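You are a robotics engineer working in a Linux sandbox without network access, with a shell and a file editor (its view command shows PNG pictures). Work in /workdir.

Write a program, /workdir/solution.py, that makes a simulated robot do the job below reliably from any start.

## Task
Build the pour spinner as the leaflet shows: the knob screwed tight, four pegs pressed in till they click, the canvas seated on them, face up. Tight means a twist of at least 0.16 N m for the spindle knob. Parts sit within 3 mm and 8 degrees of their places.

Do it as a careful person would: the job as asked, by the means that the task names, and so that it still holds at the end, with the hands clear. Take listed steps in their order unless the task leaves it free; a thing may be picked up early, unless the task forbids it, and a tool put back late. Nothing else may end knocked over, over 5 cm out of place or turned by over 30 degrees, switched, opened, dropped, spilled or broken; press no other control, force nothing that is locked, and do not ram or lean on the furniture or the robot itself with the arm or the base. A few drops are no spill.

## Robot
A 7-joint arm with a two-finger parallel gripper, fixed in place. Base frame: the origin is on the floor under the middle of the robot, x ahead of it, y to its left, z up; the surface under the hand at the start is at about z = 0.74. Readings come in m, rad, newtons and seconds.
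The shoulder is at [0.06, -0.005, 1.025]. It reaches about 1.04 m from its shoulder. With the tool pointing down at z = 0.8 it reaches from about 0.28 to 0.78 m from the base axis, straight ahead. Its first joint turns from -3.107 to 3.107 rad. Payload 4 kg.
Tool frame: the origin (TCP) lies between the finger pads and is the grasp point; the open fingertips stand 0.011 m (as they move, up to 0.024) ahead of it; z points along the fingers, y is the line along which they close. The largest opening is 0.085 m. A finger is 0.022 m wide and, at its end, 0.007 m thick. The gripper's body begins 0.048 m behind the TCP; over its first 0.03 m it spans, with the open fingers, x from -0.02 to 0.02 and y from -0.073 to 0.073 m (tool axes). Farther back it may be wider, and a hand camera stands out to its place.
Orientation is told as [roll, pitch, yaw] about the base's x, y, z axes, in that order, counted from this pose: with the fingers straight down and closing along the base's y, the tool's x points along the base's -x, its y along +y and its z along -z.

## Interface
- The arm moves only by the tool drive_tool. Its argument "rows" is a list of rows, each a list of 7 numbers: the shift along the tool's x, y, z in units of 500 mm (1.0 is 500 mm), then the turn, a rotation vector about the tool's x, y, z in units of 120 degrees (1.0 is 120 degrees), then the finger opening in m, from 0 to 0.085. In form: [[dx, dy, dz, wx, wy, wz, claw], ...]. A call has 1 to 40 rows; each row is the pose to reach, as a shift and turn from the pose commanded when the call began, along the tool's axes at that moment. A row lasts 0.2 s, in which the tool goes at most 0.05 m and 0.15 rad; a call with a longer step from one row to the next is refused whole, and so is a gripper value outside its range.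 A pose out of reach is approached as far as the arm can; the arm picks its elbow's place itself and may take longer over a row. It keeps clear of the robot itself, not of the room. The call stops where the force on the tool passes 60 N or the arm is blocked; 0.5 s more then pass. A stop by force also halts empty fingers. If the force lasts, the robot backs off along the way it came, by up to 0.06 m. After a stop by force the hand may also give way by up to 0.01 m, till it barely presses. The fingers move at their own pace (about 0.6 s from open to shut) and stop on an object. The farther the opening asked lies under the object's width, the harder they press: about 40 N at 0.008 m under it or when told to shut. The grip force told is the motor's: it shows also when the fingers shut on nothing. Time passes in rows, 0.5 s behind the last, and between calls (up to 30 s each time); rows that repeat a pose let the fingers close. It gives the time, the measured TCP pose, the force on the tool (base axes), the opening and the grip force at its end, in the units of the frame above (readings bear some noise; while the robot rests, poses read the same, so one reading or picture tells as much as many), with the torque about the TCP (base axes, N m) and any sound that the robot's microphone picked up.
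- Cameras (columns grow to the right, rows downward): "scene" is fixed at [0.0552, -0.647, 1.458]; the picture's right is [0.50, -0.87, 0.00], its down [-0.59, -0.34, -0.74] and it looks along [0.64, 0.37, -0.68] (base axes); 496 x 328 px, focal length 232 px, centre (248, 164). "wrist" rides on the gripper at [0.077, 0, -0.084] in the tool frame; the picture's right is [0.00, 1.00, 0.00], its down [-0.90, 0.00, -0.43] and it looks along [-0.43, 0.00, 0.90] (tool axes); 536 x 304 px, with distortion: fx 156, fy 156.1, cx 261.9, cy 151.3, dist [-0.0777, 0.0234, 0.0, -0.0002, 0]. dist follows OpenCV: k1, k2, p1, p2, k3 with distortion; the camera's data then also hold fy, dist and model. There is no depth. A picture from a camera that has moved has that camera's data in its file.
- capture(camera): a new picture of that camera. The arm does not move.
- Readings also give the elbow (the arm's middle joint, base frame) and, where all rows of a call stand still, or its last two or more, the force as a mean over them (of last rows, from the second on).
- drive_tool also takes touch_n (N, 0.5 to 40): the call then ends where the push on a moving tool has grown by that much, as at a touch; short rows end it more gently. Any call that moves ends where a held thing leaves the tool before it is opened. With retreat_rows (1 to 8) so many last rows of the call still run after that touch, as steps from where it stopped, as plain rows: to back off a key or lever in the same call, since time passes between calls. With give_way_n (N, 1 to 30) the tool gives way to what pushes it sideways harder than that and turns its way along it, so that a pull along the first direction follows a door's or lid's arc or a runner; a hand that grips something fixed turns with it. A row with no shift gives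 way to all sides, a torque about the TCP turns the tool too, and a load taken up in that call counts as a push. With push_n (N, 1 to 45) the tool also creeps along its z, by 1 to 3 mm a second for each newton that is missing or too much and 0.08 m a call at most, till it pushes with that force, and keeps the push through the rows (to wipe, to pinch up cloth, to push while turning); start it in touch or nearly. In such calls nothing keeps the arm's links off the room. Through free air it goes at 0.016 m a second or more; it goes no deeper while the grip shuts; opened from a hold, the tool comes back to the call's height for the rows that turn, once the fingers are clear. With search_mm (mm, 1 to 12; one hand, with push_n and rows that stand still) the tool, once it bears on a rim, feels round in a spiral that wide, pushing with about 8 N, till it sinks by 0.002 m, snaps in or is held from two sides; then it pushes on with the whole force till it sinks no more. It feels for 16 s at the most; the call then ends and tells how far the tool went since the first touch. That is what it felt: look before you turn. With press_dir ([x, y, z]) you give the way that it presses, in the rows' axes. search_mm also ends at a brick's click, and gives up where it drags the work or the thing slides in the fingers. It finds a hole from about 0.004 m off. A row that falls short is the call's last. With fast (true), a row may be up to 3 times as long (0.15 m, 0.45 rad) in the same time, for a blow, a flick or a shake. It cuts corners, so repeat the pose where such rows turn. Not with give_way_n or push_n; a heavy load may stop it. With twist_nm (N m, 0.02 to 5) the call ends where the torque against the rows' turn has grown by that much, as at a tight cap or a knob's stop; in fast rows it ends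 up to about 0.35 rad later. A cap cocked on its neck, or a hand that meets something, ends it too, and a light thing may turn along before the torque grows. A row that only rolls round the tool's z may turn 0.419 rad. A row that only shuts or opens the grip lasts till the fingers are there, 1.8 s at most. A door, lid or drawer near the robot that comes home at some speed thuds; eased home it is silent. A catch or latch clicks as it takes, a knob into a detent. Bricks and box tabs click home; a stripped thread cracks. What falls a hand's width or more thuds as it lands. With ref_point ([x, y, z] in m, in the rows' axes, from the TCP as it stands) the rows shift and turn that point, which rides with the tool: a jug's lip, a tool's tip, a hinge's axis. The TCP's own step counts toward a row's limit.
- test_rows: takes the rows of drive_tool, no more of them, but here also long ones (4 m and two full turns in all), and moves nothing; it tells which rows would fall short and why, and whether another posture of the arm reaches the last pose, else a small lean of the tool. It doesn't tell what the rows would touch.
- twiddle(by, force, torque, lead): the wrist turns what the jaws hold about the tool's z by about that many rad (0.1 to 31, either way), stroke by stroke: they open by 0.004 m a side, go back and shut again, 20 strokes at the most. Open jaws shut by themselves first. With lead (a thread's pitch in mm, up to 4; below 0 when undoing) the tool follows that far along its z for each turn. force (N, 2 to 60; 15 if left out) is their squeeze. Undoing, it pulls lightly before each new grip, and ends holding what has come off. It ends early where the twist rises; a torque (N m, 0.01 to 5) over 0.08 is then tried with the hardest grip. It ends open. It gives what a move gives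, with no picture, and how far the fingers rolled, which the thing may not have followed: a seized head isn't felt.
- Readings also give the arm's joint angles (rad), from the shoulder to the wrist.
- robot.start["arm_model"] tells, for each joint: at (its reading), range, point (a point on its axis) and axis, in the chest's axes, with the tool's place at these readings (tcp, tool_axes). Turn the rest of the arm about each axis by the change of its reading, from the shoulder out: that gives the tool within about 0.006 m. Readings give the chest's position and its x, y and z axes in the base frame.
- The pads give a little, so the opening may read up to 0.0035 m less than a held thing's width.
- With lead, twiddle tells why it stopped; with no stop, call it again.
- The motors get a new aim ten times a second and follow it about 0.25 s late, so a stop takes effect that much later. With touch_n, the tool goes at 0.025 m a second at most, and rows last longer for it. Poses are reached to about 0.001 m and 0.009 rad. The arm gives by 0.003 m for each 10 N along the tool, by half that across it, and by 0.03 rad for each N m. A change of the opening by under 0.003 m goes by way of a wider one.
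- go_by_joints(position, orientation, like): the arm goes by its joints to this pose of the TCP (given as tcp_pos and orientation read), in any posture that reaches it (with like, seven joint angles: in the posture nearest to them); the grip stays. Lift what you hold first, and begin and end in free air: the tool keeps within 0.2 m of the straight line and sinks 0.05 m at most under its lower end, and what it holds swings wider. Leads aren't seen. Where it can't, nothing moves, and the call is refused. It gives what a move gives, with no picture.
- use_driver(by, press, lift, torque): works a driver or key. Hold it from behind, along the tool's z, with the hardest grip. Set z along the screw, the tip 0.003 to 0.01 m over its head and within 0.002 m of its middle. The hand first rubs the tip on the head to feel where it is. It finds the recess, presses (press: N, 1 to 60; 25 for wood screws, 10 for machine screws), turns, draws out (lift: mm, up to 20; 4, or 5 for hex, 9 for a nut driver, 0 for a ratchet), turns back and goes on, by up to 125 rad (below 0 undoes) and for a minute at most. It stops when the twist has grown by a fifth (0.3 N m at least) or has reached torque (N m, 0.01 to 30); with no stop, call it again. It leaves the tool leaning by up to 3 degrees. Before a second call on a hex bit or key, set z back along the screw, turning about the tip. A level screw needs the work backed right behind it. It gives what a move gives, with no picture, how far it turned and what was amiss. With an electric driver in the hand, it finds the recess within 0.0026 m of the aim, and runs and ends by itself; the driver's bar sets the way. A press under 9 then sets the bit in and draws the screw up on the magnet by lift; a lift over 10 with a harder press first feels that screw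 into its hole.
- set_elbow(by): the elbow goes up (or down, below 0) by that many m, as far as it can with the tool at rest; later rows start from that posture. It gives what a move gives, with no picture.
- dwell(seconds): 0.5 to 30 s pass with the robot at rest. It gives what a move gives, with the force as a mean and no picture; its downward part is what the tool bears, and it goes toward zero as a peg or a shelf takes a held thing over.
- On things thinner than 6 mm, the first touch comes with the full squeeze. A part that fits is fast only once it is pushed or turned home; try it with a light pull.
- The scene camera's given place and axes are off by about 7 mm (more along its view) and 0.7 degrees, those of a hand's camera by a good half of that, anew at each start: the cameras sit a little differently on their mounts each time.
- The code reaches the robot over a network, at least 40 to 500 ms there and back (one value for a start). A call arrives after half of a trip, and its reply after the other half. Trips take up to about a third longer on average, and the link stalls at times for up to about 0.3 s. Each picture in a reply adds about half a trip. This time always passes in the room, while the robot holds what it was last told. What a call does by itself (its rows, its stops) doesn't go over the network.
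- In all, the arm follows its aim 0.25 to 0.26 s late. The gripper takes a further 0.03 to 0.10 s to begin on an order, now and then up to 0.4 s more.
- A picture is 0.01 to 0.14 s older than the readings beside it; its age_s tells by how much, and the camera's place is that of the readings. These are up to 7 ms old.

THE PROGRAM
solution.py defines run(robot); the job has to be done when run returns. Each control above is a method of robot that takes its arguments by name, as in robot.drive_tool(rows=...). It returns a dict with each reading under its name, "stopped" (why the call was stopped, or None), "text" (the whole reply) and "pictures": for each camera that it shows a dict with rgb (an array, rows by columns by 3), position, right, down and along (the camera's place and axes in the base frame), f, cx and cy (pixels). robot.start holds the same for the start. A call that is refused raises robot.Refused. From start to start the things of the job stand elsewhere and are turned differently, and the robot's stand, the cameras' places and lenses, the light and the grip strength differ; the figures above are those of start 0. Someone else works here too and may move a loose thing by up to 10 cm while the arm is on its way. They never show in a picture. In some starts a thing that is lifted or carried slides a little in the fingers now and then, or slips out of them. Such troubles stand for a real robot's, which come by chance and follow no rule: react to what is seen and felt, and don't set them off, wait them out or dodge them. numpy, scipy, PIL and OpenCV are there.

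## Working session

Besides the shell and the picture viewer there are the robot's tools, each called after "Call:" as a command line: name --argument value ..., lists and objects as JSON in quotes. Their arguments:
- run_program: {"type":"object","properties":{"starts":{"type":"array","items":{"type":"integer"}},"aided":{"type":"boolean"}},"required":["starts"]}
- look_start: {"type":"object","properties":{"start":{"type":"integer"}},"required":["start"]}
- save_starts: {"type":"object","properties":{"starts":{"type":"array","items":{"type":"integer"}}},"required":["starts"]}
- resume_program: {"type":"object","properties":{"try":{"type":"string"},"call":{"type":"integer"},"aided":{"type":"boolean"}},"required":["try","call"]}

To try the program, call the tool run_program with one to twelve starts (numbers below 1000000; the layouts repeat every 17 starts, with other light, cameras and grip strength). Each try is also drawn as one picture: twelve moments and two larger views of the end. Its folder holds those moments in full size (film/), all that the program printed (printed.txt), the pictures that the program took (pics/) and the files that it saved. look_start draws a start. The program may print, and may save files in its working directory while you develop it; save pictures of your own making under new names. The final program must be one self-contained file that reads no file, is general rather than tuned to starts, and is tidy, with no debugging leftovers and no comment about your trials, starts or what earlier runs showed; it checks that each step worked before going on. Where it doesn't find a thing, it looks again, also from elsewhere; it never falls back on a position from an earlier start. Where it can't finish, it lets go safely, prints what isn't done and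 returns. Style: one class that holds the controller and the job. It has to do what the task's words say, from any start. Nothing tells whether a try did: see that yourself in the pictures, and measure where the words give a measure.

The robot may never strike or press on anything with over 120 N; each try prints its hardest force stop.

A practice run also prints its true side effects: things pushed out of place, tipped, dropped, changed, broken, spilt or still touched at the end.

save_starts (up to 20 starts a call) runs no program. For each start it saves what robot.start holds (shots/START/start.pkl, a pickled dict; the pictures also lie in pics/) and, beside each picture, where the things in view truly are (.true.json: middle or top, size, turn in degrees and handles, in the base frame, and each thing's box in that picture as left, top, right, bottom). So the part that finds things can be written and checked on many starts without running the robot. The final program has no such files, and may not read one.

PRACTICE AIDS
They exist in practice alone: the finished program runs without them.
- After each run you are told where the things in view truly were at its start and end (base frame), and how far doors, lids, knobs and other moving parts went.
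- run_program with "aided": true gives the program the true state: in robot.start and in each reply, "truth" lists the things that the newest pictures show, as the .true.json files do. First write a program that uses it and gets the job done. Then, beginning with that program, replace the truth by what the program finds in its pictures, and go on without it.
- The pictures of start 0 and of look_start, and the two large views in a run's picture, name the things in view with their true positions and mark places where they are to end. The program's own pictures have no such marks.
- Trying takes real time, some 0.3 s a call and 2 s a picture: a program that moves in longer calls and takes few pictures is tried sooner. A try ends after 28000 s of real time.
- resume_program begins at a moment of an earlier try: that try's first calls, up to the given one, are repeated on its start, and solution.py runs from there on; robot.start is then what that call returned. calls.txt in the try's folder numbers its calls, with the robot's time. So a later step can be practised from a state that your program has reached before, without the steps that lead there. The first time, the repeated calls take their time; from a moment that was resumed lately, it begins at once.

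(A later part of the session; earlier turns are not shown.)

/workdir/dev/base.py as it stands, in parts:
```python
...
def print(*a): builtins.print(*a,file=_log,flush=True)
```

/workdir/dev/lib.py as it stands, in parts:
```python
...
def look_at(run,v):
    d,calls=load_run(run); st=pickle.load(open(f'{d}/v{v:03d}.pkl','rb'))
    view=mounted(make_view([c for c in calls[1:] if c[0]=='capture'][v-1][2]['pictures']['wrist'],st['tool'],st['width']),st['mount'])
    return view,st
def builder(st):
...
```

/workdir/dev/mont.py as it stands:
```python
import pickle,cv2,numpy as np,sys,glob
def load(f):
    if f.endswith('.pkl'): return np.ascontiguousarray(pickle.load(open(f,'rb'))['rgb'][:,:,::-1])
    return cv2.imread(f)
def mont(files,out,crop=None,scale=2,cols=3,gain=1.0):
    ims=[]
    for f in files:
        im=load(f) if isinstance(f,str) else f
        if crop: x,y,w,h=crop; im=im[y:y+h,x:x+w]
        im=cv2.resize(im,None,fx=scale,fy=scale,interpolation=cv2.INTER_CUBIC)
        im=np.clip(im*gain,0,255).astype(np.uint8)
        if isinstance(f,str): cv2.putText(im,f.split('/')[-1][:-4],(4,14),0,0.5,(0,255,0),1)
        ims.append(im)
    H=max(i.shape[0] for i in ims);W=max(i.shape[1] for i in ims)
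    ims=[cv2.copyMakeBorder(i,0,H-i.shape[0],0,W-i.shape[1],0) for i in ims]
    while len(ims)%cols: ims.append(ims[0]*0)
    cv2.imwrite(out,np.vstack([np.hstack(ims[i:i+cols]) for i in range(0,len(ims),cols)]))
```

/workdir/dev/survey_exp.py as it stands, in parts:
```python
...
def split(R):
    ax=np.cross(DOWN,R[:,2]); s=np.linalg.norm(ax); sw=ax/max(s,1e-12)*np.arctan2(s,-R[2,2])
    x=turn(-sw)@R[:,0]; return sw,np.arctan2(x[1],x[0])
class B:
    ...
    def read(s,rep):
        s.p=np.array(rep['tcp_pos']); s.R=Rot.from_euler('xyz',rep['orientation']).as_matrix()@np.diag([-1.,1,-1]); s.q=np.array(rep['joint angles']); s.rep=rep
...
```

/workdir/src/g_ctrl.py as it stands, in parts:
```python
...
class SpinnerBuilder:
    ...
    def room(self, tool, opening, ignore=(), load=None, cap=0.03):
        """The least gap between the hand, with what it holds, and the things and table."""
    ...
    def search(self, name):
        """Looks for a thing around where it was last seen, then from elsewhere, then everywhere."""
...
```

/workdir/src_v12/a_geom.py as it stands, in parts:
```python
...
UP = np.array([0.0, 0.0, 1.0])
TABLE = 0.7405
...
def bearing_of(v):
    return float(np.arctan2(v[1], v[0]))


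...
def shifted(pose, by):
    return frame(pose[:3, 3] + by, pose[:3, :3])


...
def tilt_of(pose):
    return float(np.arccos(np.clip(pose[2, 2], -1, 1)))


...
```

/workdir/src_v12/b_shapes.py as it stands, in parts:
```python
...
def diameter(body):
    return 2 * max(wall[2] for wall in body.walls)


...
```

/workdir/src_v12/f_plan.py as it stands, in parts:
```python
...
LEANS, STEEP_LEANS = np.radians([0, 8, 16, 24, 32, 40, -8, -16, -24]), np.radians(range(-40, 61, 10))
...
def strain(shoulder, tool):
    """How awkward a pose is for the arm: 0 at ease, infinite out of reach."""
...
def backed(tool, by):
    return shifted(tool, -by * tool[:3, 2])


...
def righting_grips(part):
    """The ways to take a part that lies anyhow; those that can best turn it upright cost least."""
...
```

View /workdir/runs/050_start300/film.png

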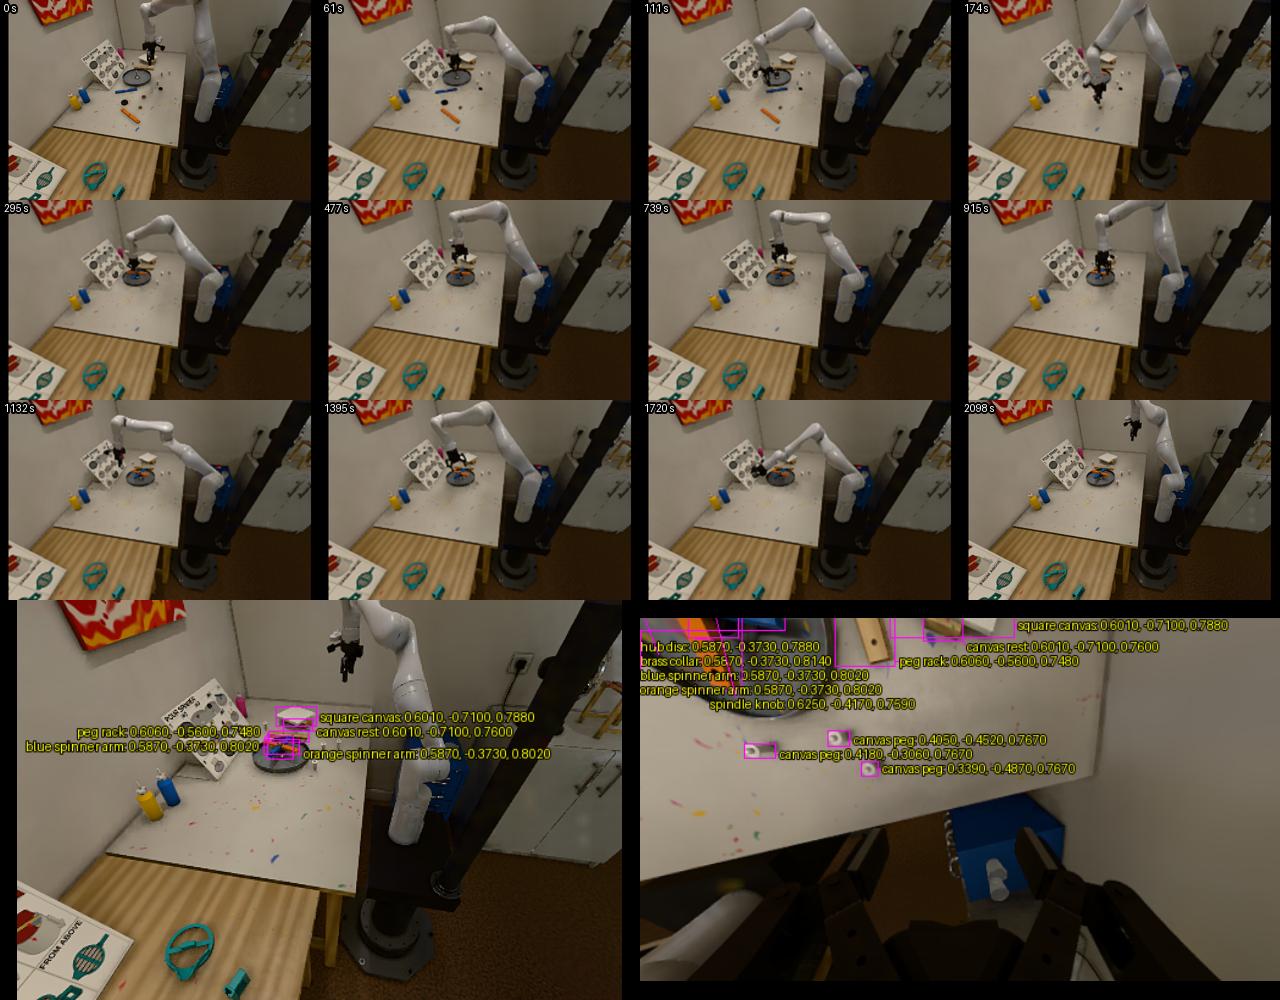

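```bash
cd /workdir; python - <<'E'
import sys,glob,os; sys.path.insert(0,'dev')
import re
rows=[]
for p in sorted(glob.glob('runs/0[345]*/log.txt')):
    L=open(p).read().split('\n')
    for i,l in enumerate(L):
        if ' twidd ' in l:
            j=i-1
            while j>=0 and not L[j].lstrip().startswith('#'): j-=1
            try:
                a=re.search(r'(\[[^\[\]]*\]) F (\[[^\]]*\])',L[j]); b=re.search(r'(\[[^\[\]]*\]) F (\[[^\]]*\])',l)
                pa,F,pb=eval(a[1]),eval(a[2]),eval(b[1])
                rows.append((F[2],round((pb[2]-pa[2])*1000,1),'search' in L[j],F[:2],p[5:17]))
            except Exception as e: pass
            break
rows.sort()
for r in rows[:16]+rows[-10:]: print(r)
import numpy as np
print(len(rows), np.median([r[1] for r in rows if r[2]]), np.median([r[0] for r in rows if r[2]]), max(r[1] for r in rows if r[2]), min(r[0] for r in rows if r[2]))
E
sed -n 76,200p src/f_plan.py
```

```text
(-5.4, 0.4, False, [-0.7, -0.2], '042_start225')
(-4.0, 5.6, False, [-1.1, 1.7], '050_start300')
(-3.4, 0.9, False, [0.4, -0.8], '050_start301')
(-3.4, 4.2, False, [0.1, -0.2], '047_start268')
(-3.3, 3.9, False, [-0.6, 1.3], '049_start288')
(-3.2, -1.1, False, [0.3, 1.3], '050_start303')
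(-2.4, -0.1, False, [2.4, 2.1], '038_start185')
(-1.9, -1.2, False, [1.7, -2.8], '042_start221')
(-1.2, -2.7, False, [-0.1, 0.6], '050_start306')
(-1.1, -2.3, False, [-0.4, 0.1], '047_start266')
(-1.0, -2.7, False, [1.1, -0.5], '037_start164')
(-0.8, -2.1, False, [-1.6, -0.1], '037_start163')
(-0.8, -1.8, False, [0.3, 0.7], '047_start271')
(-0.8, -1.3, False, [-1.4, -1.0], '042_start233')
(-0.6, -3.6, False, [0.2, 0.8], '037_start168')
(-0.6, -3.5, True, [0.7, 0.0], '050_start307')
(1.4, -3.2, False, [-0.4, -0.4], '038_start171')
(1.4, -2.1, False, [-0.3, 0.5], '037_start166')
(1.5, -4.0, True, [0.6, 0.3], '042_start237')
(1.5, -3.6, True, [0.1, 0.2], '042_start220')
(1.5, -3.3, False, [0.0, -0.9], '042_start250')
(1.5, -3.1, True, [0.4, 0.8], '041_start199')
(1.6, -3.6, True, [-0.1, 1.1], '049_start289')
(1.7, -3.0, True, [-0.3, 0.4], '042_start222')
(7.2, -1.8, True, [-3.2, -1.9], '037_start162')
(7.6, -1.4, True, [-1.9, 0.1], '032_start146')
103 -3.0 0.5 -1.4 -0.6

def grip_at(point, axes, on_pad, width, spare, floor, cost):
    """A grip that has `point` at a spot on the pads (across, from the tip), clear of the floor."""
    tool = frame(point - axes @ (on_pad[0], 0, tip_ahead(width) - on_pad[1]), axes)
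    tips = [(x, way * (w / 2 + y), tip_ahead(w)) for x in (-0.011, 0.011) for way in (-1, 1)
            for y in (0, 0.007) for w in (width, width + 2 * spare)]
    rise = max(0.0, floor + 0.0015 - carry(tool, tips)[:, 2].min())
    tool = shifted(tool, rise * UP)
    return Record(entry=tool, tool=tool, width=width, opening=width + 2 * spare, askew=abs(axes[2, 1]) > 0.05,
                  carried=np.eye(4), cost=cost + 120 * max(0.0, 0.008 - spare))


def squared(thing, in_hand):
    """A thing's pose in the hand once the closing pads have lined it up and centred it."""
    middle = thing.body.middle
    long_axis = in_hand[:3, 2 if thing.look.name == "peg" else 0]
    if len(thing.look.yaws) > 1 and abs(long_axis[1]) < 0.7:
        in_hand = turned(in_hand, swing(long_axis, unit(long_axis * (1, 0, 1))), carry(in_hand, middle))
    return shifted(in_hand, (0, -carry(in_hand, middle)[1], 0))


def corner_grip(canvas, slant, side, slope, tipping, depth=CORNER_DEPTH):
    """A pinch on the canvas's corner at (-x, +y), from a bearing `slant` right of its x axis.

    Low over the table the hand enters at a `slope`; its lower finger then tips the canvas up about
    the far edge of its rest (or, crosswise, about its own) until it lies parallel with the pads. `carried`
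    is that motion, in which the canvas also slides a little: away from a flat finger, down a steep one.
    """
    ahead, across, edge = heading(-slant), side * heading(-slant - np.pi / 2), np.array([1.0, 0, 0])
    tip = np.array([-0.075, 0.075, 0.008]) + depth * heading(-np.pi / 4)
    level = frame(tip - tip_ahead(0.016) * ahead, np.array([across, np.cross(ahead, across), ahead]).T)
    opening = (0.016 + 0.023 * np.sin(slope)) / np.cos(slope) + (0.009 if slope else 0.014)
    under = (opening - 0.016) / 2 - (0.004 if slope else 0.007)
    entry = shifted(level, under * UP + (tip_ahead(0.016) - tip_ahead(opening)) * ahead)
    entry = turned(entry, slope * edge, np.array([0, 0.075, 0]))
    crosswise = slope > 0 and abs(bearing_of(canvas[:3, 0])) > np.pi / 4
    tipped = canvas @ turned(np.eye(4), tipping * edge, np.array([0, -0.075 if crosswise else -0.03, 0]))
    pushed = frame(np.interp(np.degrees(slope), (0, 25, 35, 45), (0.001, 0.003, 0.002, -0.004)) * ahead)
    return Record(entry=canvas @ entry, tool=tipped @ level, width=0.013, opening=opening, askew=False,
                  carried=tipped @ pushed @ inverse(canvas),
                  cost=5 * tipping + slope + 2 * abs(slant - np.pi / 4) + 4 * crosswise + 300 * (CORNER_DEPTH - depth))


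def closing_along(closing, lean):
    """Tool axes that close along a direction, with the fingers down and then leant about it."""
    down = unit(closing[2] * closing - UP)
    return turn(lean * closing) @ np.array([np.cross(closing, down), closing, down]).T


def off_upright(part, cosine):
    """The angle by which a part is off upright; one that has no holes to show is alike on both faces."""
    return np.arccos(np.clip(cosine if part.look.name in HOLES else abs(cosine), -1, 1))


def righting_grips(part):
    """The ways to take a part that lies anyhow; those that can best turn it upright cost least."""
    axes, middle = part.pose[:3, :3], middle_of(part)
    if part.body.walls:
        sides = [(heading(angle), diameter(part.body)) for angle in TWISTS]
        spots = [(0, on_pad) for on_pad in (0, -0.005, 0.005)]
    else:
        sides = [(way * np.eye(3)[axis], width) for axis, width in ((1, 0.022), (2, 0.014)) for way in (1, -1)]
        spots = [(way * offset, 0) for offset in (0.028, 0.05, 0.075) for way in (1, -1)]
    for (side, width), (offset, on_pad), lean, spare in product(sides, spots, STEEP_LEANS, (0.009, 0.004)):
        closing, along = axes @ side, offset * axes[:, 0]
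        if abs(closing[2]) < 0.75:
            tool = closing_along(closing, lean)
            cost = (2 * off_upright(part, -tool[:, 2] @ axes[:, 2]) + 4 * abs(closing[2])
                    + 15 * along @ tool[:, 2] + 8 * abs(offset) + 100 * abs(on_pad))
            yield grip_at(middle + along, tool, (on_pad - 0.006 * np.sin(lean), 0.007), width, spare, part.floor, cost)


def settling_poses(held):
    """The (cost, pose) poses on a floor's origin in which to let go of a part, so that it settles upright,
    or else comes to lie where it is easier to take again."""
    part, opening, options = held.thing, round(held.width + 0.012, 3), []
    pads, rest = hand_cloud(opening)
    fore = np.vstack([pads, *pieces_of(part.body, held.pose)])
    for lean, roll in product(np.radians(range(-60, 61, 5)), (0, -0.45, 0.45, -0.85, 0.85)):
        axes = turn([roll, 0, 0]) @ hand(0, lean)
        middle = axes @ carry(held.pose, part.body.middle)
        tool = frame(-np.array([*middle[:2], (fore @ axes[2]).min()]), axes)
        tilt, height = off_upright(part, (tool @ held.pose)[2, 2]), middle[2] + tool[2, 3]
        if carry(tool, rest)[:, 2].min() > 0.006:
            options.append(((4 * tilt if tilt < 1.65 else 12 - tilt) + 10 * height + abs(roll), tool @ held.pose))
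    return sorted(options, key=lambda option: option[0])[:10]


def canvas_grips(canvas):
    """Pinches on those corners of the canvas that stand clear of the table; high up, level ones come first."""
    turns = [canvas.pose @ upright((0, 0, 0), k * np.pi / 2) for k in range(4)]
    raised = [corner for corner in turns if carry(corner, (-0.075, 0.075, 0))[2] > TABLE + 0.02]
    for slant, side, corner in product(np.radians([30, 38, 45, 52, 60]), (1, -1), raised):
        for depth in (CORNER_DEPTH, 0.017, 0.014):
            yield corner_grip(corner, slant, side, 0, 0, depth)
        for slope, tipping in product(np.radians([25, 30, 35, 45]), np.radians([12, 16, 20, 24, 28])):
            grip = corner_grip(corner, slant, side, slope, tipping)
            grip.cost += 4 * (corner[2, 3] > TABLE + 0.08)
            yield grip


def arm_grips(arm):
    """Grips across a spinner arm, beside its middle so that the spindle can pass."""
    for way, spare in product((0, np.pi), (0.008, 0.004)):
        twist = bearing_of(arm.pose[:3, 0]) + way
        for offset, lean, roll in product((0.028, 0.045, -0.028, -0.045), LEANS, (0, -0.2, 0.2)):
            axes = turn(roll * heading(twist)) @ hand(twist, lean, twist)
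            point = arm.pose[:3, 3] - (offset + 0.012 * np.sign(offset) * abs(lean)) * heading(twist)
            yield grip_at(point, axes, (0, 0), 0.022, spare, arm.floor,
                          1.5 * abs(lean) + 15 * abs(roll) + 0.7 * (offset < 0) + 0.8 * (abs(offset) > 0.03))


def lying_peg_grips(peg):
    """Grips on a lying peg's body; those that slant toward its pin, and so can stand it up, cost least.
    One at the edge of reach may also be taken on the skew, or from end to end."""
    for way, lean, (roll, skew), spare in product((0, np.pi), STEEP_LEANS, PEG_SKEWS, (0.008, 0.005)):
        twist = bearing_of(peg.pose[:3, 2]) + way + skew
        axes = turn(roll * heading(twist)) @ hand(twist, lean, twist)
        toward_pin = -axes[:, 2] @ peg.pose[:3, 2]
        point = carry(peg.pose, (0.023 if toward_pin > 0.3 else 0.018) * UP) - 0.008 * UP
        cost = 5 * abs(roll) + 20 * abs(skew) + abs(toward_pin - 0.6) + 6 * above(toward_pin, 0.75, 0.95)
        yield grip_at(point, axes, (-0.011 * np.clip(3 * lean, -1, 1), 0), 0.016, spare + 0.025 * abs(skew),
                      peg.floor, cost)
    for way, skew, lean in product((-1, 1), (0, -0.15, 0.15), STEEP_LEANS):
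        twist = bearing_of(peg.pose[:3, 2]) + way * np.pi / 2 + skew
```

```bash
cd /workdir; cat dev/lib.py; grep -n "fallen knob\|grip knob" runs/050_start300/log.txt | cut -c1-170 | head -50
```

```text
import sys,pickle,json,glob,time,os
exec(compile(''.join(open(f).read() for f in sorted(glob.glob('/workdir/src/[a-y]_*.py'))),'all.py','exec'))
sys.path.insert(0,'/workdir/dev')
from mont import mont
np.set_printoptions(precision=4, suppress=True, linewidth=200)
def V(pic):
    if isinstance(pic,str): pic=pickle.load(open(pic,'rb'))
    v=make_view(pic,frame(pic['tcp'],pic['R']) if 'dist' in pic else None,pic.get('width') or 0.085); v.truth=pic.get('truth'); return v
def mount_of(x): x=np.array(x)*1e-3; return frame(x[:3],turn(x[3:6]))
M0=mount_of([-1.74,0.7,6.99,1.04,1.08,2.84])
def draw(v,things,scale=5,pad=12,gamma=0.7,size=None):
    U=[sight_lines(v,b,p)[1] for b,p in things]
    A=np.vstack(U+[project(v,things[0][1][:3,3][None])]); lo=np.floor(A.min(0)-pad).astype(int); hi=np.ceil(A.max(0)+pad).astype(int)
    if size: scale=size/max(hi-lo)
    M=np.array([[scale,0,-lo[0]*scale],[0,scale,-lo[1]*scale]],float)
    im=cv2.warpAffine(v.rgb[:,:,::-1],M,tuple(((hi-lo)*scale).astype(int).tolist()),flags=cv2.INTER_CUBIC)
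    im=(np.clip(im/255,0,1)**gamma*255).astype(np.uint8)
    for u in U:
        for q in np.round((u-lo)*scale).astype(int): cv2.rectangle(im,tuple(q.tolist()),tuple((q+(scale>3)).tolist()),(0,255,0),-1)
    return im
NAMES={'ball bearing':'bearing','hub disc':'hub','brass collar':'collar','blue spinner arm':'blue arm','orange spinner arm':'orange arm','spindle knob':'knob','canvas peg':'peg','square canvas':'canvas','peg rack':'rack','canvas rest':'rest','spinner base':'tray'}
def surveys():
    D=pickle.load(open('/workdir/dev/surveys.pkl','rb'))
    for n,d in D.items():
        d['vs']=[mounted(V(p),d['M']) for p in d['pics'] if p['cam']=='wrist']
        d['area']=(0.26,0.98,d['T'][1]-0.52,d['T'][1]+0.62)
    return D
def top(im): return np.ascontiguousarray(np.clip(im[::-1,::-1,::-1],0,255).astype(np.uint8))
@lru_cache(maxsize=1)
def load_run(run):
    d=sorted(glob.glob(f'/workdir/runs/{run.rstrip("$")}')or glob.glob(f'/workdir/runs/{run}*'))[-1]; f=open(d+'/calls.pkl','rb'); out=[pickle.load(f)]
    try:
        while True: out.append(pickle.load(f))
    except EOFError: pass
    return d,out
def look_at(run,v):
    d,calls=load_run(run); st=pickle.load(open(f'{d}/v{v:03d}.pkl','rb'))
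    view=mounted(make_view([c for c in calls[1:] if c[0]=='capture'][v-1][2]['pictures']['wrist'],st['tool'],st['width']),st['mount'])
    return view,st
def builder(st):
    b=SpinnerBuilder.__new__(SpinnerBuilder); b.shoulder=np.array([0.06,-0.005,1.025]); b.things={}; b.tried=[]; b.done=list(st.get('done',[])); b.held=None; b.handled=set(); b.last_seen={}
    b.grey=st.get('grey'); b.mount=st.get('mount')
    for k,p in st['things'].items():
        kind=k.split()[0] if k.startswith(('peg','bottle')) else k
        t=Record(body=slab(0.33,0.44,0.15) if k=='leaflet' else SHAPES[kind],pose=p,floor=TABLE+0.04*(k=='canvas'))
        if kind in LOOKS: t.look=LOOKS['lying peg' if kind=='peg' and tilt_of(p)>1 else kind]
        b.things[k]=t
    return b
def drops(): return pickle.load(open('/workdir/dev/drops.pkl','rb'))
def views_of(o): return [mounted(make_view(p,st['tool'],st['width']),st['mount']) for p,st in zip(o['pics'],o['states'])]
def crop(view,c,px,size=200):
    u=project(view,np.array(c)[None])[0]
    im=cv2.getRectSubPix(view.rgb[:,:,::-1].astype(np.uint8),(px,px),tuple(u.tolist()))
    return cv2.resize((255*(im/255.)**0.7).astype(np.uint8),(size,size),interpolation=cv2.INTER_CUBIC)
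@lru_cache(maxsize=2)
def _pegfile(k): return pickle.load(open(f'/workdir/dev/pegs{k}.pkl','rb'))
def pegcase(i): return _pegfile(i//20)[i%20]
236:  grip knob direct True cost 0.00 lean 0 open 0.050 posture [ 0.41  0.48 -0.12] 
292:  grip knob direct False cost 0.00 lean 0 open 0.050 posture [0.68 1.33 0.06] 
305:  fallen knob S 0.41 floor 0.011 knob true [0.661, -0.408, 0.759] err [-0.  -0.8  0.8] tilt 180.0/180 [4s]
310:  fallen knob S 0.46 floor 0.011 knob true [0.661, -0.408, 0.759] err [-0.3 -1.1  0.8] tilt 180.0/180 [6s]
311:  grip knob NONE 
338:  fallen knob S 0.41 floor 0.011 knob true [0.659, -0.413, 0.759] err [-0.4 -0.2  0.8] tilt 180.0/180 [4s]
343:  fallen knob S 0.46 floor 0.011 knob true [0.659, -0.413, 0.759] err [-0.7 -0.6  0.8] tilt 180.0/180 [6s]
344:  grip knob NONE 
370:  fallen knob S 0.38 floor 0.000 knob true [0.659, -0.413, 0.759] err [179.7 116.  -13.9] tilt 70.7/180 [4s]
375:  fallen knob S 0.36 floor 0.000 knob true [0.659, -0.413, 0.759] err [179.7 115.9 -13.7] tilt 66.9/180 [6s]
406:  fallen knob S 0.35 floor 0.020 knob true [0.659, -0.413, 0.759] err [155.6  98.   16.8] tilt 61.1/180 [11s]
407:  grip knob NONE 
433:  fallen knob S 0.37 floor 0.018 knob true [0.626, -0.415, 0.759] err [188.1  97.2  12.7] tilt 144.3/180 [4s]
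438:  fallen knob S 0.39 floor 0.006 knob true [0.626, -0.415, 0.759] err [7.2 1.6 1.3] tilt 52.3/180 [6s]
469:  fallen knob S 0.45 floor 0.011 knob true [0.626, -0.415, 0.759] err [-0.3 -0.6  0.8] tilt 180.0/180 [9s]
470:  grip knob NONE 
498:  fallen knob S 0.38 floor 0.015 knob true [0.625, -0.415, 0.759] err [199.1 106.1  12.7] tilt 74.9/180 [3s]
503:  fallen knob S 0.46 floor 0.011 knob true [0.625, -0.415, 0.759] err [-0.4 -0.8  0.8] tilt 180.0/180 [5s]
504:  grip knob NONE 
533:  fallen knob S 0.44 floor 0.011 knob true [0.625, -0.415, 0.759] err [ 0.3 -0.5  0.8] tilt 180.0/180 [4s]
538:  fallen knob S 0.41 floor 0.011 knob true [0.625, -0.415, 0.759] err [ 0.  -0.7  0.8] tilt 180.0/180 [7s]
569:  fallen knob S 0.40 floor 0.011 knob true [0.625, -0.415, 0.759] err [-0.1 -0.6  0.8] tilt 180.0/180 [8s]
570:  grip knob NONE 
597:  fallen knob S 0.35 floor 0.076 knob true [0.625, -0.416, 0.759] err [  37.4 -178.2   74. ] tilt 101.2/180 [4s]
602:  fallen knob S 0.37 floor 0.011 knob true [0.625, -0.416, 0.759] err [-0.8 -0.5  0.8] tilt 180.0/180 [5s]
633:  fallen knob S 0.33 floor 0.011 knob true [0.625, -0.416, 0.759] err [-0.9 -0.4  0.8] tilt 180.0/180 [10s]
634:  grip knob NONE 
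664:  fallen knob S 0.34 floor 0.011 knob true [0.625, -0.416, 0.759] err [-0.4 -0.5  0.8] tilt 180.0/180 [5s]
669:  fallen knob S 0.36 floor 0.077 knob true [0.625, -0.416, 0.759] err [  39.6 -175.8   71.7] tilt 46.1/180 [7s]
700:  fallen knob S 0.33 floor 0.011 knob true [0.625, -0.416, 0.759] err [-0.7 -0.5  0.8] tilt 180.0/180 [11s]
701:  grip knob NONE 
728:  fallen knob S 0.21 floor 0.011 knob true [0.625, -0.416, 0.759] err [-0.4 -1.   0.8] tilt 180.0/180 [5s]
733:  fallen knob S 0.27 floor 0.011 knob true [0.625, -0.416, 0.759] err [-0.7 -1.2  0.8] tilt 180.0/180 [7s]
764:  fallen knob S 0.23 floor 0.011 knob true [0.625, -0.416, 0.759] err [-0.7 -1.   0.8] tilt 180.0/180 [10s]
765:  grip knob NONE 
796:  fallen knob S 0.28 floor 0.011 knob true [0.625, -0.416, 0.759] err [-0.1 -1.2  0.8] tilt 180.0/180 [5s]
801:  fallen knob S 0.34 floor 0.076 knob true [0.625, -0.416, 0.759] err [  38.6 -178.7   73.6] tilt 96.4/180 [6s]
832:  fallen knob S 0.35 floor 0.099 knob true [0.625, -0.416, 0.759] err [-367.6  269.5   95.6] tilt 131.5/180 [9s]
833:  grip knob direct False cost 3.21 lean 40 open 0.050 posture [0.44 1.29 0.21] 
842:  fallen knob S 0.37 floor 0.109 knob true [0.625, -0.416, 0.759] err [-158.5  145.2  100.2] tilt 8.6/180 [4s]
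846:  fallen knob NONE [4s]
877:  fallen knob S 0.22 floor 0.011 knob true [0.625, -0.416, 0.759] err [-0.5 -1.6  0.8] tilt 180.0/180 [10s]
878:  grip knob NONE 
907:  fallen knob S 0.37 floor 0.076 knob true [0.625, -0.417, 0.759] err [  39.9 -176.4   71.5] tilt 47.0/180 [5s]
912:  fallen knob S 0.37 floor 0.076 knob true [0.625, -0.417, 0.759] err [  39.9 -176.4   71.5] tilt 47.0/180 [6s]
943:  fallen knob S 0.31 floor 0.020 knob true [0.625, -0.417, 0.759] err [191.3 101.9  16.9] tilt 66.2/180 [11s]
944:  grip knob NONE 
972:  fallen knob S 0.44 floor 0.005 knob true [0.625, -0.417, 0.759] err [189.4  99.    2.5] tilt 96.2/180 [4s]
975:  fallen knob S 0.33 floor 0.028 knob true [0.625, -0.417, 0.759] err [189.7 103.4  24.7] tilt 61.9/180 [6s]
1006:  fallen knob S 0.34 floor 0.027 knob true [0.625, -0.417, 0.759] err [189.7 103.2  24.1] tilt 61.0/180 [14s]
```

```bash
cd /workdir; sed -n 200,260p src/f_plan.py; python - <<'E'
exec(open('dev/lib.py').read())
view,st=look_at('050_start300$',37)
b=builder(st); b.handled={'knob'}; k=b.things['knob']; k.floor=TABLE+0.011
print(k.pose, b.things['tray'].pose[:3,3], diameter(k.body), STEEP_LEANS)
res=[]
for g in righting_grips(k):
    poses=(g.tool, backed(g.entry,0.03), backed(g.entry,0.06), shifted(g.tool,0.035*UP))
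    s=max(strain(b.shoulder,p) for p in poses)
    if s==np.inf: continue
    gap=min([b.room(g.tool,g.width,('knob',),cap=0.012)]+[b.room(p,g.opening,('knob',),cap=0.012) for p in poses])
    res.append((gap,s,g))
res.sort(key=lambda r:-r[0])
print(len(res))
for gap,s,g in res[:8]:
    who={n:round(b.room(g.tool,g.opening,[m for m in b.things if m!=n],cap=0.012),4) for n in ['tray']+b.done}
    print(round(gap,4),round(s,2),g.opening,np.degrees(tilt_of(-g.tool)).round(),np.degrees(bearing_of(g.tool[:3,1])).round(),g.tool[:3,3],who)
E
```

```text
        twist = bearing_of(peg.pose[:3, 2]) + way * np.pi / 2 + skew
        yield grip_at(middle_of(peg) - 0.008 * UP, hand(twist, lean, twist), (-0.011 * np.clip(3 * lean, -1, 1), 0),
                      0.055, 0.008, peg.floor, 10 + 10 * abs(skew))


def standing_peg_grips(peg):
    """Grips on a standing peg's nub, with the fingertips just over the flange on which they will press.
    A hand that has to lean far only brings the peg nearer, and takes it by the flange if there is room."""
    for twist, lean, spare in product(TWISTS, np.r_[LEANS, 0.84, 0.96], (0.008, 0.004)):
        steep = abs(lean) > 0.45
        grip = grip_at(FLANGE * UP, hand(twist, lean, twist), (np.clip(-0.028 * lean, -0.009, 0.009), 0.002 * steep),
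                       0.009, spare, FLANGE - 0.0007, 1.5 * abs(lean) + 4 * steep)
        grip.entry = grip.tool = peg.pose @ grip.tool
        grip.askew = steep
        yield grip
    for twist, lean, spare in product(np.arange(48) * np.pi / 24, np.radians(range(32, 66, 8)), (0.008, 0.004)):
        grip = grip_at(carry(peg.pose, FLANGE * UP), hand(twist, lean, twist), (0, 0.01), 0.024, spare, peg.floor,
                       1.5 * lean)
        grip.askew = True
        yield grip


def round_grips(part):
    """Grips across a round part that lies flat."""
    for twist, lean, spare in product(TWISTS, LEANS, (0.009, 0.004)):
        yield grip_at(part.pose[:3, 3], hand(twist, lean, twist), (-0.011 * np.sin(lean), 0), diameter(part.body),
                      spare, part.floor, 1.5 * abs(lean))


def grips_for(thing):
    """The ways to take a thing that suit its shape, each with a cost; not yet checked for room."""
    if thing.look.name == "canvas":
        return canvas_grips(thing)
    if thing.look.name == "peg":
        return standing_peg_grips(thing) if thing.look is LOOKS["peg"] else lying_peg_grips(thing)
    return round_grips(thing) if thing.body.walls else arm_grips(thing)


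def drags_for(thing):
    """The ways to bear on a round part or a lying peg, each with the bearings in which it then follows the
    fingers. A peg rolls away unless it is drawn along its axis or sits in the groove between the fingertips."""
    is_peg, yaw = thing.look.name == "peg", bearing_of(thing.pose[:3, 2])
    if is_peg:
        backs = [carry(thing.pose, along * UP) + 0.007 * UP for along in (0.022, 0.014, 0.03)]
    else:
        backs = [carry(thing.pose, thing.body.middle + 0.6 * point * (1, 1, 0)) + thing.body.middle
                 for point in (np.zeros(3), *ring_of(diameter(thing.body) / 2, 0)[::2])]
    for back, skew, lean, roll in product(backs, np.arange(8) * np.pi / 4, np.radians(range(-30, 61, 15)),
                                          (0, -0.3, 0.3)):
        twist, in_groove = yaw + skew, is_peg and abs(np.sin(skew)) < 0.1
        axes = turn(roll * heading(twist)) @ hand(twist, lean, twist)
        for aside in (0, -0.002, 0.002) if in_groove else (0,):
            cost = abs(lean) + 4 * abs(roll) + 200 * abs(aside) + 50 * length(back - backs[0]) + 1 - in_groove
            drag = grip_at(back + aside * heading(yaw + np.pi / 2), axes, (-0.011 * np.clip(5 * lean, -1, 1), 0),
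                           GROOVE * in_groove, 0, back[2] - 0.002, cost)
            drag.bearings = yaw + np.arange(0, 12, 6 if is_peg and not in_groove else 1) * np.pi / 6
            yield drag
[[ 0.9995 -0.0308 -0.      0.6607]
 [-0.0308 -0.9995 -0.     -0.4091]
 [ 0.      0.     -1.      0.769 ]
 [ 0.      0.      0.      1.    ]] [ 0.6203 -0.3711  0.7405] 0.032 [-0.6981 -0.5236 -0.3491 -0.1745  0.      0.1745  0.3491  0.5236  0.6981  0.8727  1.0472]
618
-0.0059 0.13 0.04 30.0 -77.0 [ 0.6552 -0.4104  0.7789] {'tray': np.float64(-0.0027), 'bearing': np.float64(-0.0008), 'hub': np.float64(-0.0059), 'blue arm': np.float64(-0.0011), 'orange arm': np.float64(-0.0057), 'collar': np.float64(-0.004)}
-0.0059 0.12 0.04 30.0 -77.0 [ 0.6594 -0.4094  0.7789] {'tray': np.float64(-0.0019), 'bearing': np.float64(-0.0008), 'hub': np.float64(-0.0059), 'blue arm': np.float64(-0.0008), 'orange arm': np.float64(-0.0057), 'collar': np.float64(-0.0039)}
-0.0059 0.18 0.04 30.0 103.0 [ 0.6552 -0.4104  0.7789] {'tray': np.float64(-0.0027), 'bearing': np.float64(-0.0008), 'hub': np.float64(-0.0059), 'blue arm': np.float64(-0.0011), 'orange arm': np.float64(-0.0057), 'collar': np.float64(-0.004)}
-0.0059 0.19 0.04 30.0 103.0 [ 0.6594 -0.4094  0.7789] {'tray': np.float64(-0.0019), 'bearing': np.float64(-0.0008), 'hub': np.float64(-0.0059), 'blue arm': np.float64(-0.0008), 'orange arm': np.float64(-0.0057), 'collar': np.float64(-0.0039)}
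-0.006 0.09 0.05 30.0 -92.0 [ 0.6507 -0.4088  0.7789] {'tray': np.float64(-0.002), 'bearing': np.float64(0.0009), 'hub': np.float64(-0.0058), 'blue arm': np.float64(-0.0029), 'orange arm': np.float64(-0.0057), 'collar': np.float64(-0.0024)}
-0.006 0.23 0.05 30.0 88.0 [ 0.6507 -0.4088  0.7789] {'tray': np.float64(-0.002), 'bearing': np.float64(0.0009), 'hub': np.float64(-0.0058), 'blue arm': np.float64(-0.0029), 'orange arm': np.float64(-0.0057), 'collar': np.float64(-0.0024)}
-0.006 0.09 0.05 30.0 -92.0 [ 0.6593 -0.409   0.7789] {'tray': np.float64(-0.0002), 'bearing': np.float64(0.005), 'hub': np.float64(-0.005), 'blue arm': np.float64(-0.0008), 'orange arm': np.float64(-0.0055), 'collar': np.float64(-0.0022)}
-0.006 0.24 0.05 30.0 88.0 [ 0.6593 -0.409   0.7789] {'tray': np.float64(-0.0002), 'bearing': np.float64(0.005), 'hub': np.float64(-0.005), 'blue arm': np.float64(-0.0008), 'orange arm': np.float64(-0.0055), 'collar': np.float64(-0.0022)}
```

```bash
cd /workdir; for s in 299 302; do n=$(grep -n "did not go into" runs/050_start$s/log.txt | head -1 | cut -d: -f1); m=$(head -$n runs/050_start$s/log.txt | grep -n "== press_peg" | tail -1 | cut -d: -f1); sed -n "$m,$((n+75))p" runs/050_start$s/log.txt | grep -v "drive [0-9]*  \[" | cut -c1-250 | sed "s/'press_dir': \[[^]]*\]//"; echo -----; done
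```

```text
== press_peg peg 2 #159
  grip peg 2 direct True cost 1.54 lean 24 open 0.017 posture [0.71 1.01 0.54] 
  look v32 #161 
  confirm True sup 0.76/107 peg 2 true [0.824, -0.313, 0.767] err [-0.5  0.3  0.5] tilt 0.0/0 
    #166 drive 13 {'touch_n': 4} [0.8222, -0.3132, 0.8141] F [0.5, 0.2, -0.2] [0.02, 0.03, 0.02] w 0.0168 t 452.7  
  touch False 
  grasp True w 0.0101 
  look v33 #171 
  prior         [-29.    0.1  67.3] peg 2 true [0.692, -0.067, 0.849] err [-0.3  0.1  0.3] tilt 0.1/1
  in hand sup 0.43/64 [-31.6  -0.   67.7] peg 2 true [0.692, -0.067, 0.849] err [-1.4  0.2 -1.1] tilt 2.2/1 
  spindle sup 0.48/460 [ 0.621  -0.0702] tray true [0.621, -0.07, 0.785] err [-0.  -0.2  0. ] tilt 0.0/0 
  rotor True sup 0.50/73 yaw 92.0 blue arm true [0.621, -0.07, 0.802] err [-0.  -0.4 -0.1] tilt 0.1/0 yawerr 0.0 
    #173 drive 7 {'touch_n': 2} [0.6917, -0.0687, 0.8797] F [0.1, -0.8, 0.4] [-0.02, -0.01, 0.01] w 0.0101 t 462.0 stopped in row 5: the force on the tool changed by as much as was aske 
  touch True z 0.0645 
    #174 drive 2 {'push_n': 15, , 'search_mm': 3} [0.6903, -0.0701, 0.8746] F [-0.5, 0.1, 9.2]  w 0.0097 t 479.5  {'the tool went since the first touch': [-0.0026, -0.0011
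  feel False clicks 1 z 0.0594 
  look v34 #177 
  prior         [-31.6  -0.   67.7] peg 2 true [0.696, -0.068, 0.848] err [-3.6  0.5 -3.6] tilt 0.2/7
  in hand sup 0.64/56 [-32.1   0.   67.3] peg 2 true [0.696, -0.068, 0.848] err [-3.9  0.4 -3.5] tilt 0.7/7 
  spindle sup 0.46/450 [ 0.6208 -0.0701] tray true [0.621, -0.07, 0.785] err [-0.2 -0.1  0. ] tilt 0.0/0 
  rotor True sup 0.51/38 yaw 92.0 blue arm true [0.621, -0.07, 0.802] err [-0.2 -0.2 -0.1] tilt 0.0/0 yawerr 1.0 
    #182 drive 8 {'touch_n': 2} [0.6913, -0.0676, 0.8768] F [0.5, 0.0, 1.3] [0.0, 0.01, 0.01] w 0.0097 t 488.2 stopped in row 8: the force on the tool changed by as much as was aske 
  touch True z 0.0617 
    #183 drive 2 {'push_n': 18, , 'search_mm': 3} [0.6924, -0.0725, 0.8642] F [-1.4, 0.8, 4.2]  w 0.0097 t 501.1 stopped in row 2: it sank and bears again, or is held from tw
  feel True clicks 1 z 0.0492 
  look v35 #186 
  prior         [-32.1   0.   67.3] peg 2 true [0.705, -0.067, 0.854] err [-11.3  -0.2  -6.5] tilt 0.3/29
  in hand sup 0.42/54 [-32.4   0.   66.6] peg 2 true [0.705, -0.067, 0.854] err [-11.6  -0.2  -6. ] tilt 0.7/29 
  spindle sup 0.46/447 [ 0.6212 -0.07  ] tray true [0.621, -0.07, 0.785] err [0.2 0.  0. ] tilt 0.0/0 
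  rotor False sup 0.12/30 yaw 92.0 blue arm true [0.621, -0.07, 0.802] err [ 0.2 -0.1 -0.1] tilt 0.0/0 yawerr 2.0 
== inspect_rotor  #186
  look v36 #188 
  spindle sup 0.61/805 [ 0.6208 -0.0702] tray true [0.621, -0.07, 0.785] err [-0.2 -0.2  0. ] tilt 0.0/0 
  rotor True sup 0.72/670 yaw 90.1 blue arm true [0.621, -0.07, 0.802] err [-0.4 -0.1 -0.3] tilt 0.4/0 yawerr 0.1 
    #193 drive 7 {'touch_n': 2} [0.6923, -0.0685, 0.8706] F [0.0, 0.5, 0.2] [-0.01, -0.01, 0.01] w 0.0097 t 512.4  
  touch False z 0.0561 
  look v37 #196 
  prior         [-32.4   0.   66.6] peg 2 true [0.704, -0.069, 0.855] err [-10.8  -0.4  -6. ] tilt 0.1/29
  in hand sup 0.47/54 [-32.6  -0.   65.9] peg 2 true [0.704, -0.069, 0.855] err [-11.4  -0.4  -5.5] tilt 0.3/29 
  spindle sup 0.48/441 [ 0.621 -0.07 ] tray true [0.621, -0.07, 0.785] err [-0.  0.  0.] tilt 0.0/0 
  rotor False sup 0.25/33 yaw 90.1 blue arm true [0.621, -0.07, 0.802] err [-0.3  0.  -0.3] tilt 0.4/0 yawerr 0.1 
== inspect_rotor  #196
  look v38 #198 
  spindle sup 0.59/804 [ 0.621 -0.07 ] tray true [0.621, -0.07, 0.785] err [-0.  0.  0.] tilt 0.0/0 
  rotor True sup 0.74/674 yaw 90.0 blue arm true [0.621, -0.07, 0.802] err [-0.3  0.1 -0.5] tilt 0.3/0 yawerr 0.0 
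    #204 drive 7 {'touch_n': 2} [0.6922, -0.0721, 0.8714] F [-0.3, 0.8, -0.1] [0.03, 0.0, 0.0] w 0.0097 t 524.6  
  touch False z 0.0574 
PRINT the peg 2 did not go into its hole; trying again
== put_down  #205
  look v39 #207 
  prior         [-32.6  -0.   65.9] peg 2 true [0.625, 0.2, 0.799] err [-6.2 -9.6 -5.5] tilt 0.2/29
  in hand sup 0.40/55 [-32.5  -0.   65.7] peg 2 true [0.625, 0.2, 0.799] err [-6.2 -9.6 -5.3] tilt 0.1/29 
    #208 drive 18 {'touch_n': 2} [0.6213, 0.1888, 0.8062] F [0.5, 0.2, -0.4] [0.01, -0.01, 0.01] w 0.0097 t 533.5 stopped in row 18: the force on the tool changed by as much as was ask 
  touch True z -0.0076 
  let go tilt 0 
== press_peg peg 2 #210
  grip peg 2 direct True cost 0.00 lean 0 open 0.025 posture [ 0.6   1.   -0.06] 
  look v40 #212 
  confirm False sup 0.06/126 peg 2 true [0.725, 0.238, 0.75] err [-103.5  -48.1   17.5] tilt 0.0/83 
== search peg 2 #212
  look v41 #214 
  look v42 #216 
  spot peg 2 [(array([0.7  , 0.249, 0.748]), np.float64(0.58), 1.5)] 
  grip peg 2 direct True cost 0.73 lean 0 open 0.032 posture [ 0.7   1.29 -0.75] [4s]
  look v43 #218 
  confirm True sup 0.59/175 peg 2 true [0.725, 0.238, 0.75] err [-0.6 -0.7  0. ] tilt 83.7/83 
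    #223 drive 13 {'touch_n': 4} [0.7157, 0.2402, 0.7657] F [0.3, 0.7, 0.5] [0.0, 0.01, -0.01] w 0.0324 t 560.5  
  touch False 
  grasp True w 0.0158 
== put_down  #226
  look v44 #228 
  prior         [-18.2   0.   18.7] peg 2 true [0.501, 0.162, 0.777] err [-0.7 -0.  -0.1] tilt 84.0/83
  in hand sup 0.55/181 [-18.2   0.1  18.8] peg 2 true [0.501, 0.162, 0.777] err [-0.7 -0.2  0.2] tilt 83.2/83 
    #229 drive 19 {'touch_n': 2} [0.493, 0.1564, 0.7668] F [0.1, 0.5, 0.1] [0.01, -0.03, -0.02] w 0.0158 t 570.5 stopped in row 15: the force on the tool changed by as much as was ask 
  touch True z 0.0077 
  let go tilt 84 
  grip peg 2 direct True cost 0.01 lean 30 open 0.032 posture [0.62 1.44 0.11] 
  look v45 #233 
  confirm False sup 0.34/171 peg 2 true [0.503, 0.158, 0.75] err [-2.2  2.7  0. ] tilt 83.7/83 
== search peg 2 #233
  look v46 #235 
  look v47 #237 
  spot peg 2 [(array([0.477, 0.146, 0.748]), np.float64(0.44), 1.5)] 
  look v48 #239 
  spot peg 2 [(array([0.478, 0.146, 0.748]), np.float64(0.44), 1.5)] 
  grip peg 2 direct True cost 0.73 lean 20 open 0.025 posture [ 0.62  1.08 -1.29] 
  look v49 #241 
  confirm False sup 0.13/159 peg 2 true [0.621, -0.141, 0.828] err [ 22.8 -72.3 -63.6] tilt 42.2/2 
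== search peg 2 #241
  look v50 #243 
  spindle sup 0.56/807 [ 0.6209 -0.0705] tray true [0.621, -0.07, 0.785] err [-0.1 -0.5  0. ] tilt 0.0/0 
  rotor True sup 0.73/516 yaw 90.0 blue arm true [0.621, -0.07, 0.802] err [-0.5 -0.4 -0.2] tilt 0.4/0 yawerr -0.0 
  look v51 #245 
  spindle sup 0.58/629 [ 0.6211 -0.0703] tray true [0.621, -0.07, 0.785] err [ 0.1 -0.3  0. ] tilt 0.0/0 
  rotor True sup 0.76/626 yaw 89.9 blue arm true [0.621, -0.07, 0.802] err [-0.2 -0.1  0. ] tilt 0.0/0 yawerr -0.1 
  spot peg 2 [(array([ 0.506, -0.065,  0.759]), np.float64(0.33), 1.5)] 
  look v52 #247 
  spindle sup 0.63/667 [ 0.6207 -0.0702] tray true [0.621, -0.07, 0.785] err [-0.3 -0.2  0. ] tilt 0.0/0 
-----
== press_peg peg 2 #155
  grip peg 2 direct True cost 0.21 lean 8 open 0.025 posture [0.66 1.03 0.08] 
  look v32 #157 
  confirm True sup 0.50/119 peg 2 true [0.635, -0.386, 0.767] err [-1.2 -0.5  0.5] tilt 0.0/0 
    #161 drive 13 {'touch_n': 4} [0.6336, -0.3868, 0.8111] F [-0.5, 0.0, -1.1] [-0.01, 0.01, -0.02] w 0.0243 t 430.6  
  touch False 
  grasp True w 0.0096 
  look v33 #166 
  prior         [-10.7   0.2  71.5] peg 2 true [0.55, -0.221, 0.849] err [-1.5 -0.3 -0.6] tilt 0.4/1
  in hand sup 0.53/59 [-10.6   0.2  71.9] peg 2 true [0.55, -0.221, 0.849] err [-1.4 -0.3 -1. ] tilt 0.5/1 
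  spindle sup 0.51/719 [ 0.62   -0.2206] tray true [0.621, -0.22, 0.785] err [-1.  -0.6  0. ] tilt 0.0/0 
  rotor True sup 0.57/882 yaw -88.4 blue arm true [0.621, -0.22, 0.802] err [-0.9 -0.8  0.1] tilt 0.8/0 yawerr -0.4 
    #171 drive 8 {'touch_n': 2} [0.548, -0.2232, 0.8784] F [0.0, -0.1, 0.8] [0.0, -0.01, 0.01] w 0.0096 t 441.2 stopped in row 6: the force on the tool changed by as much as was aske 
  touch True z 0.0652 
    #172 drive 2 {'push_n': 15, , 'search_mm': 3} [0.5497, -0.2248, 0.8743] F [-1.6, 1.5, 8.8]  w 0.0096 t 458.4  {'the tool went since the first touch': [0.0012, -0.0011, -
  feel False clicks 1 z 0.0611 
  look v34 #175 
  prior         [-10.6   0.2  71.9] peg 2 true [0.548, -0.224, 0.85] err [-0.4  1.6 -2.5] tilt 0.3/2
  in hand sup 0.36/68 [-10.2   0.3  71.5] peg 2 true [0.548, -0.224, 0.85] err [-0.3  1.4 -2. ] tilt 0.7/2 
  spindle sup 0.49/722 [ 0.6201 -0.2208] tray true [0.621, -0.22, 0.785] err [-0.9 -0.8  0. ] tilt 0.0/0 
  rotor True sup 0.68/885 yaw -87.2 blue arm true [0.621, -0.22, 0.802] err [-0.6 -1.1  0.3] tilt 1.0/0 yawerr -0.2 
    #180 drive 7 {'touch_n': 2} [0.5485, -0.2247, 0.8763] F [0.3, 0.2, 1.5] [-0.02, 0.0, -0.02] w 0.0096 t 466.1 stopped in row 7: the force on the tool changed by as much as was aske 
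  touch True z 0.0636 
    #181 drive 2 {'push_n': 18, , 'search_mm': 3} [0.5475, -0.2258, 0.8741] F [-0.5, -0.9, 6.1]  w 0.0096 t 483.3  {'the tool went since the first touch': [-0.0012, -0.0008,
  feel False clicks 1 z 0.0614 
  look v35 #184 
  prior         [-10.2   0.3  71.5] peg 2 true [0.55, -0.226, 0.85] err [-3.4  1.6 -3.4] tilt 0.1/7
  in hand sup 0.26/76 [-10.2   0.3  71.5] peg 2 true [0.55, -0.226, 0.85] err [-3.4  1.6 -3.4] tilt 0.1/7 
  spindle sup 0.51/706 [ 0.6202 -0.2209] tray true [0.621, -0.22, 0.785] err [-0.8 -0.9  0. ] tilt 0.0/0 
  rotor True sup 0.68/908 yaw -85.0 blue arm true [0.622, -0.22, 0.802] err [-1.4 -1.3  0.2] tilt 1.0/0 yawerr -0.0 
    #188 drive 8 {'touch_n': 2} [0.5491, -0.2298, 0.8759] F [-0.6, 0.1, -0.2] [0.0, 0.0, 0.02] w 0.0096 t 490.4 stopped in row 7: the force on the tool changed by as much as was aske 
  touch True z 0.0632 
    #189 drive 2 {'push_n': 20, , 'search_mm': 3} [0.549, -0.2284, 0.8737] F [-1.2, -0.9, 9.6]  w 0.0096 t 507.6  {'the tool went since the first touch': [-0.0003, 0.0019, -
  feel False clicks 1 z 0.0610 
  look v36 #192 
  prior         [-10.2   0.3  71.5] peg 2 true [0.552, -0.229, 0.849] err [-3.1  2.3 -3. ] tilt 0.4/8
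  in hand sup 0.27/67 [-10.2   0.3  71.5] peg 2 true [0.552, -0.229, 0.849] err [-3.1  2.3 -3. ] tilt 0.4/8 
  spindle sup 0.52/717 [ 0.6204 -0.2207] tray true [0.621, -0.22, 0.785] err [-0.6 -0.7  0. ] tilt 0.0/0 
  rotor True sup 0.56/878 yaw -85.5 blue arm true [0.622, -0.22, 0.802] err [-1.1 -1.1  0.2] tilt 0.8/0 yawerr -0.5 
    #197 drive 8 {'touch_n': 2} [0.5488, -0.2257, 0.8755] F [-1.0, -0.5, 1.3] [-0.02, 0.01, 0.01] w 0.0096 t 515.7 stopped in row 8: the force on the tool changed by as much as was aske 
  touch True z 0.0628 
    #198 drive 2 {'push_n': 20, , 'search_mm': 3} [0.5507, -0.2262, 0.8735] F [-3.1, 0.3, 8.5]  w 0.0096 t 533.0  {'the tool went since the first touch': [0.0018, -0.0004, -
  feel False clicks 1 z 0.0608 
PRINT the peg 2 did not go into its hole; trying again
== put_down  #199
  look v37 #201 
  prior         [-10.2   0.3  71.5] peg 2 true [0.506, 0.009, 0.793] err [-3.8  0.1 -3.4] tilt 0.1/7
  in hand sup 0.34/66 [-10.2   0.3  71.5] peg 2 true [0.506, 0.009, 0.793] err [-3.8  0.1 -3.4] tilt 0.1/7 
    #202 drive 17 {'touch_n': 2} [0.5012, 0.0093, 0.8094] F [0.1, 0.9, 0.9] [-0.01, 0.04, -0.01] w 0.0096 t 540.2 stopped in row 15: the force on the tool changed by as much as was ask 
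  touch True z -0.0033 
  let go tilt 0 
== press_peg peg 2 #204
  grip peg 2 direct True cost 0.00 lean 0 open 0.025 posture [ 0.45  0.67 -0.02] 
  look v38 #206 
  confirm False sup 0.28/124 peg 2 true [0.483, 0.006, 0.75] err [17.5  3.4 17.5] tilt 0.0/83 
== search peg 2 #206
  look v39 #208 
  look v40 #210 
  spot peg 2 [(array([0.51 , 0.011, 0.748]), np.float64(0.35), 1.5)] 
  look v41 #212 
  spot peg 2 [(array([0.509, 0.01 , 0.748]), np.float64(0.34), 1.5)] 
  look v42 #214 
  look v43 #216 
  spindle sup 0.53/407 [ 0.6205 -0.2209] tray true [0.621, -0.22, 0.785] err [-0.5 -0.9  0. ] tilt 0.0/0 
  rotor True sup 0.77/424 yaw -85.8 blue arm true [0.622, -0.22, 0.802] err [-1.5 -0.7 -0.1] tilt 1.4/0 yawerr -0.8 
  look v44 #218 
  look v45 #220 
  look v46 #222 
  spindle sup 0.46/735 [ 0.6203 -0.2209] tray true [0.621, -0.22, 0.785] err [-0.7 -0.9  0. ] tilt 0.0/0 
  rotor True sup 0.69/475 yaw -85.8 blue arm true [0.622, -0.22, 0.802] err [-1.5 -1.   0.3] tilt 0.9/0 yawerr -0.8 
  look v47 #224 
  look v48 #226 
  spindle sup 0.51/740 [ 0.6212 -0.2206] tray true [0.621, -0.22, 0.785] err [ 0.2 -0.6  0. ] tilt 0.0/0 
  rotor True sup 0.77/815 yaw -86.1 blue arm true [0.622, -0.22, 0.802] err [-0.7 -0.7  0. ] tilt 1.3/0 yawerr -1.1 
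  look v49 #228 
  look v50 #230 
  spindle sup 0.47/761 [ 0.6209 -0.2206] tray true [0.621, -0.22, 0.785] err [-0.1 -0.6  0. ] tilt 0.0/0 
  rotor True sup 0.69/516 yaw -85.8 blue arm true [0.622, -0.22, 0.802] err [-0.8 -0.8  0.1] tilt 0.7/0 yawerr -0.8 
  look v51 #232 
  look v52 #234 
  spot peg 2 [(array([ 0.792, -0.37 ,  0.748]), np.float64(0.33), 1.5)] [4s]
  grip peg 2 NONE 
== make_room peg 2 #234
== drag  #234
    #237 drive 9 {'touch_n': 2} [0.7793, -0.3872, 0.7874] F [0.5, -0.7, 0.1] [0.02, -0.02, -0.01] w 0.0077 t 624.8  
  touch False 
    #238 drive 4 {'touch_n': 2} [0.7795, -0.3869, 0.7804] F [-0.1, -0.2, -0.1] [0.02, -0.01, -0.03] w 0.0077 t 626.2  
  touch False 
== search peg 2 #240
  look v53 #242 
  spindle sup 0.44/561 [ 0.6211 -0.221 ] tray true [0.621, -0.22, 0.785] err [ 0.1 -1.   0. ] tilt 0.0/0 
  rotor True sup 0.59/328 yaw -86.0 blue arm true [0.622, -0.22, 0.802] err [-0.6 -1.2  0.2] tilt 0.2/0 yawerr -1.0 
  look v54 #244 
  spindle sup 0.59/653 [ 0.6212 -0.2206] tray true [0.621, -0.22, 0.785] err [ 0.2 -0.6  0. ] tilt 0.0/0 
  rotor True sup 0.73/934 yaw -86.0 blue arm true [0.622, -0.22, 0.802] err [-0.4 -0.7  0.5] tilt 1.9/0 yawerr -1.0 
-----
```

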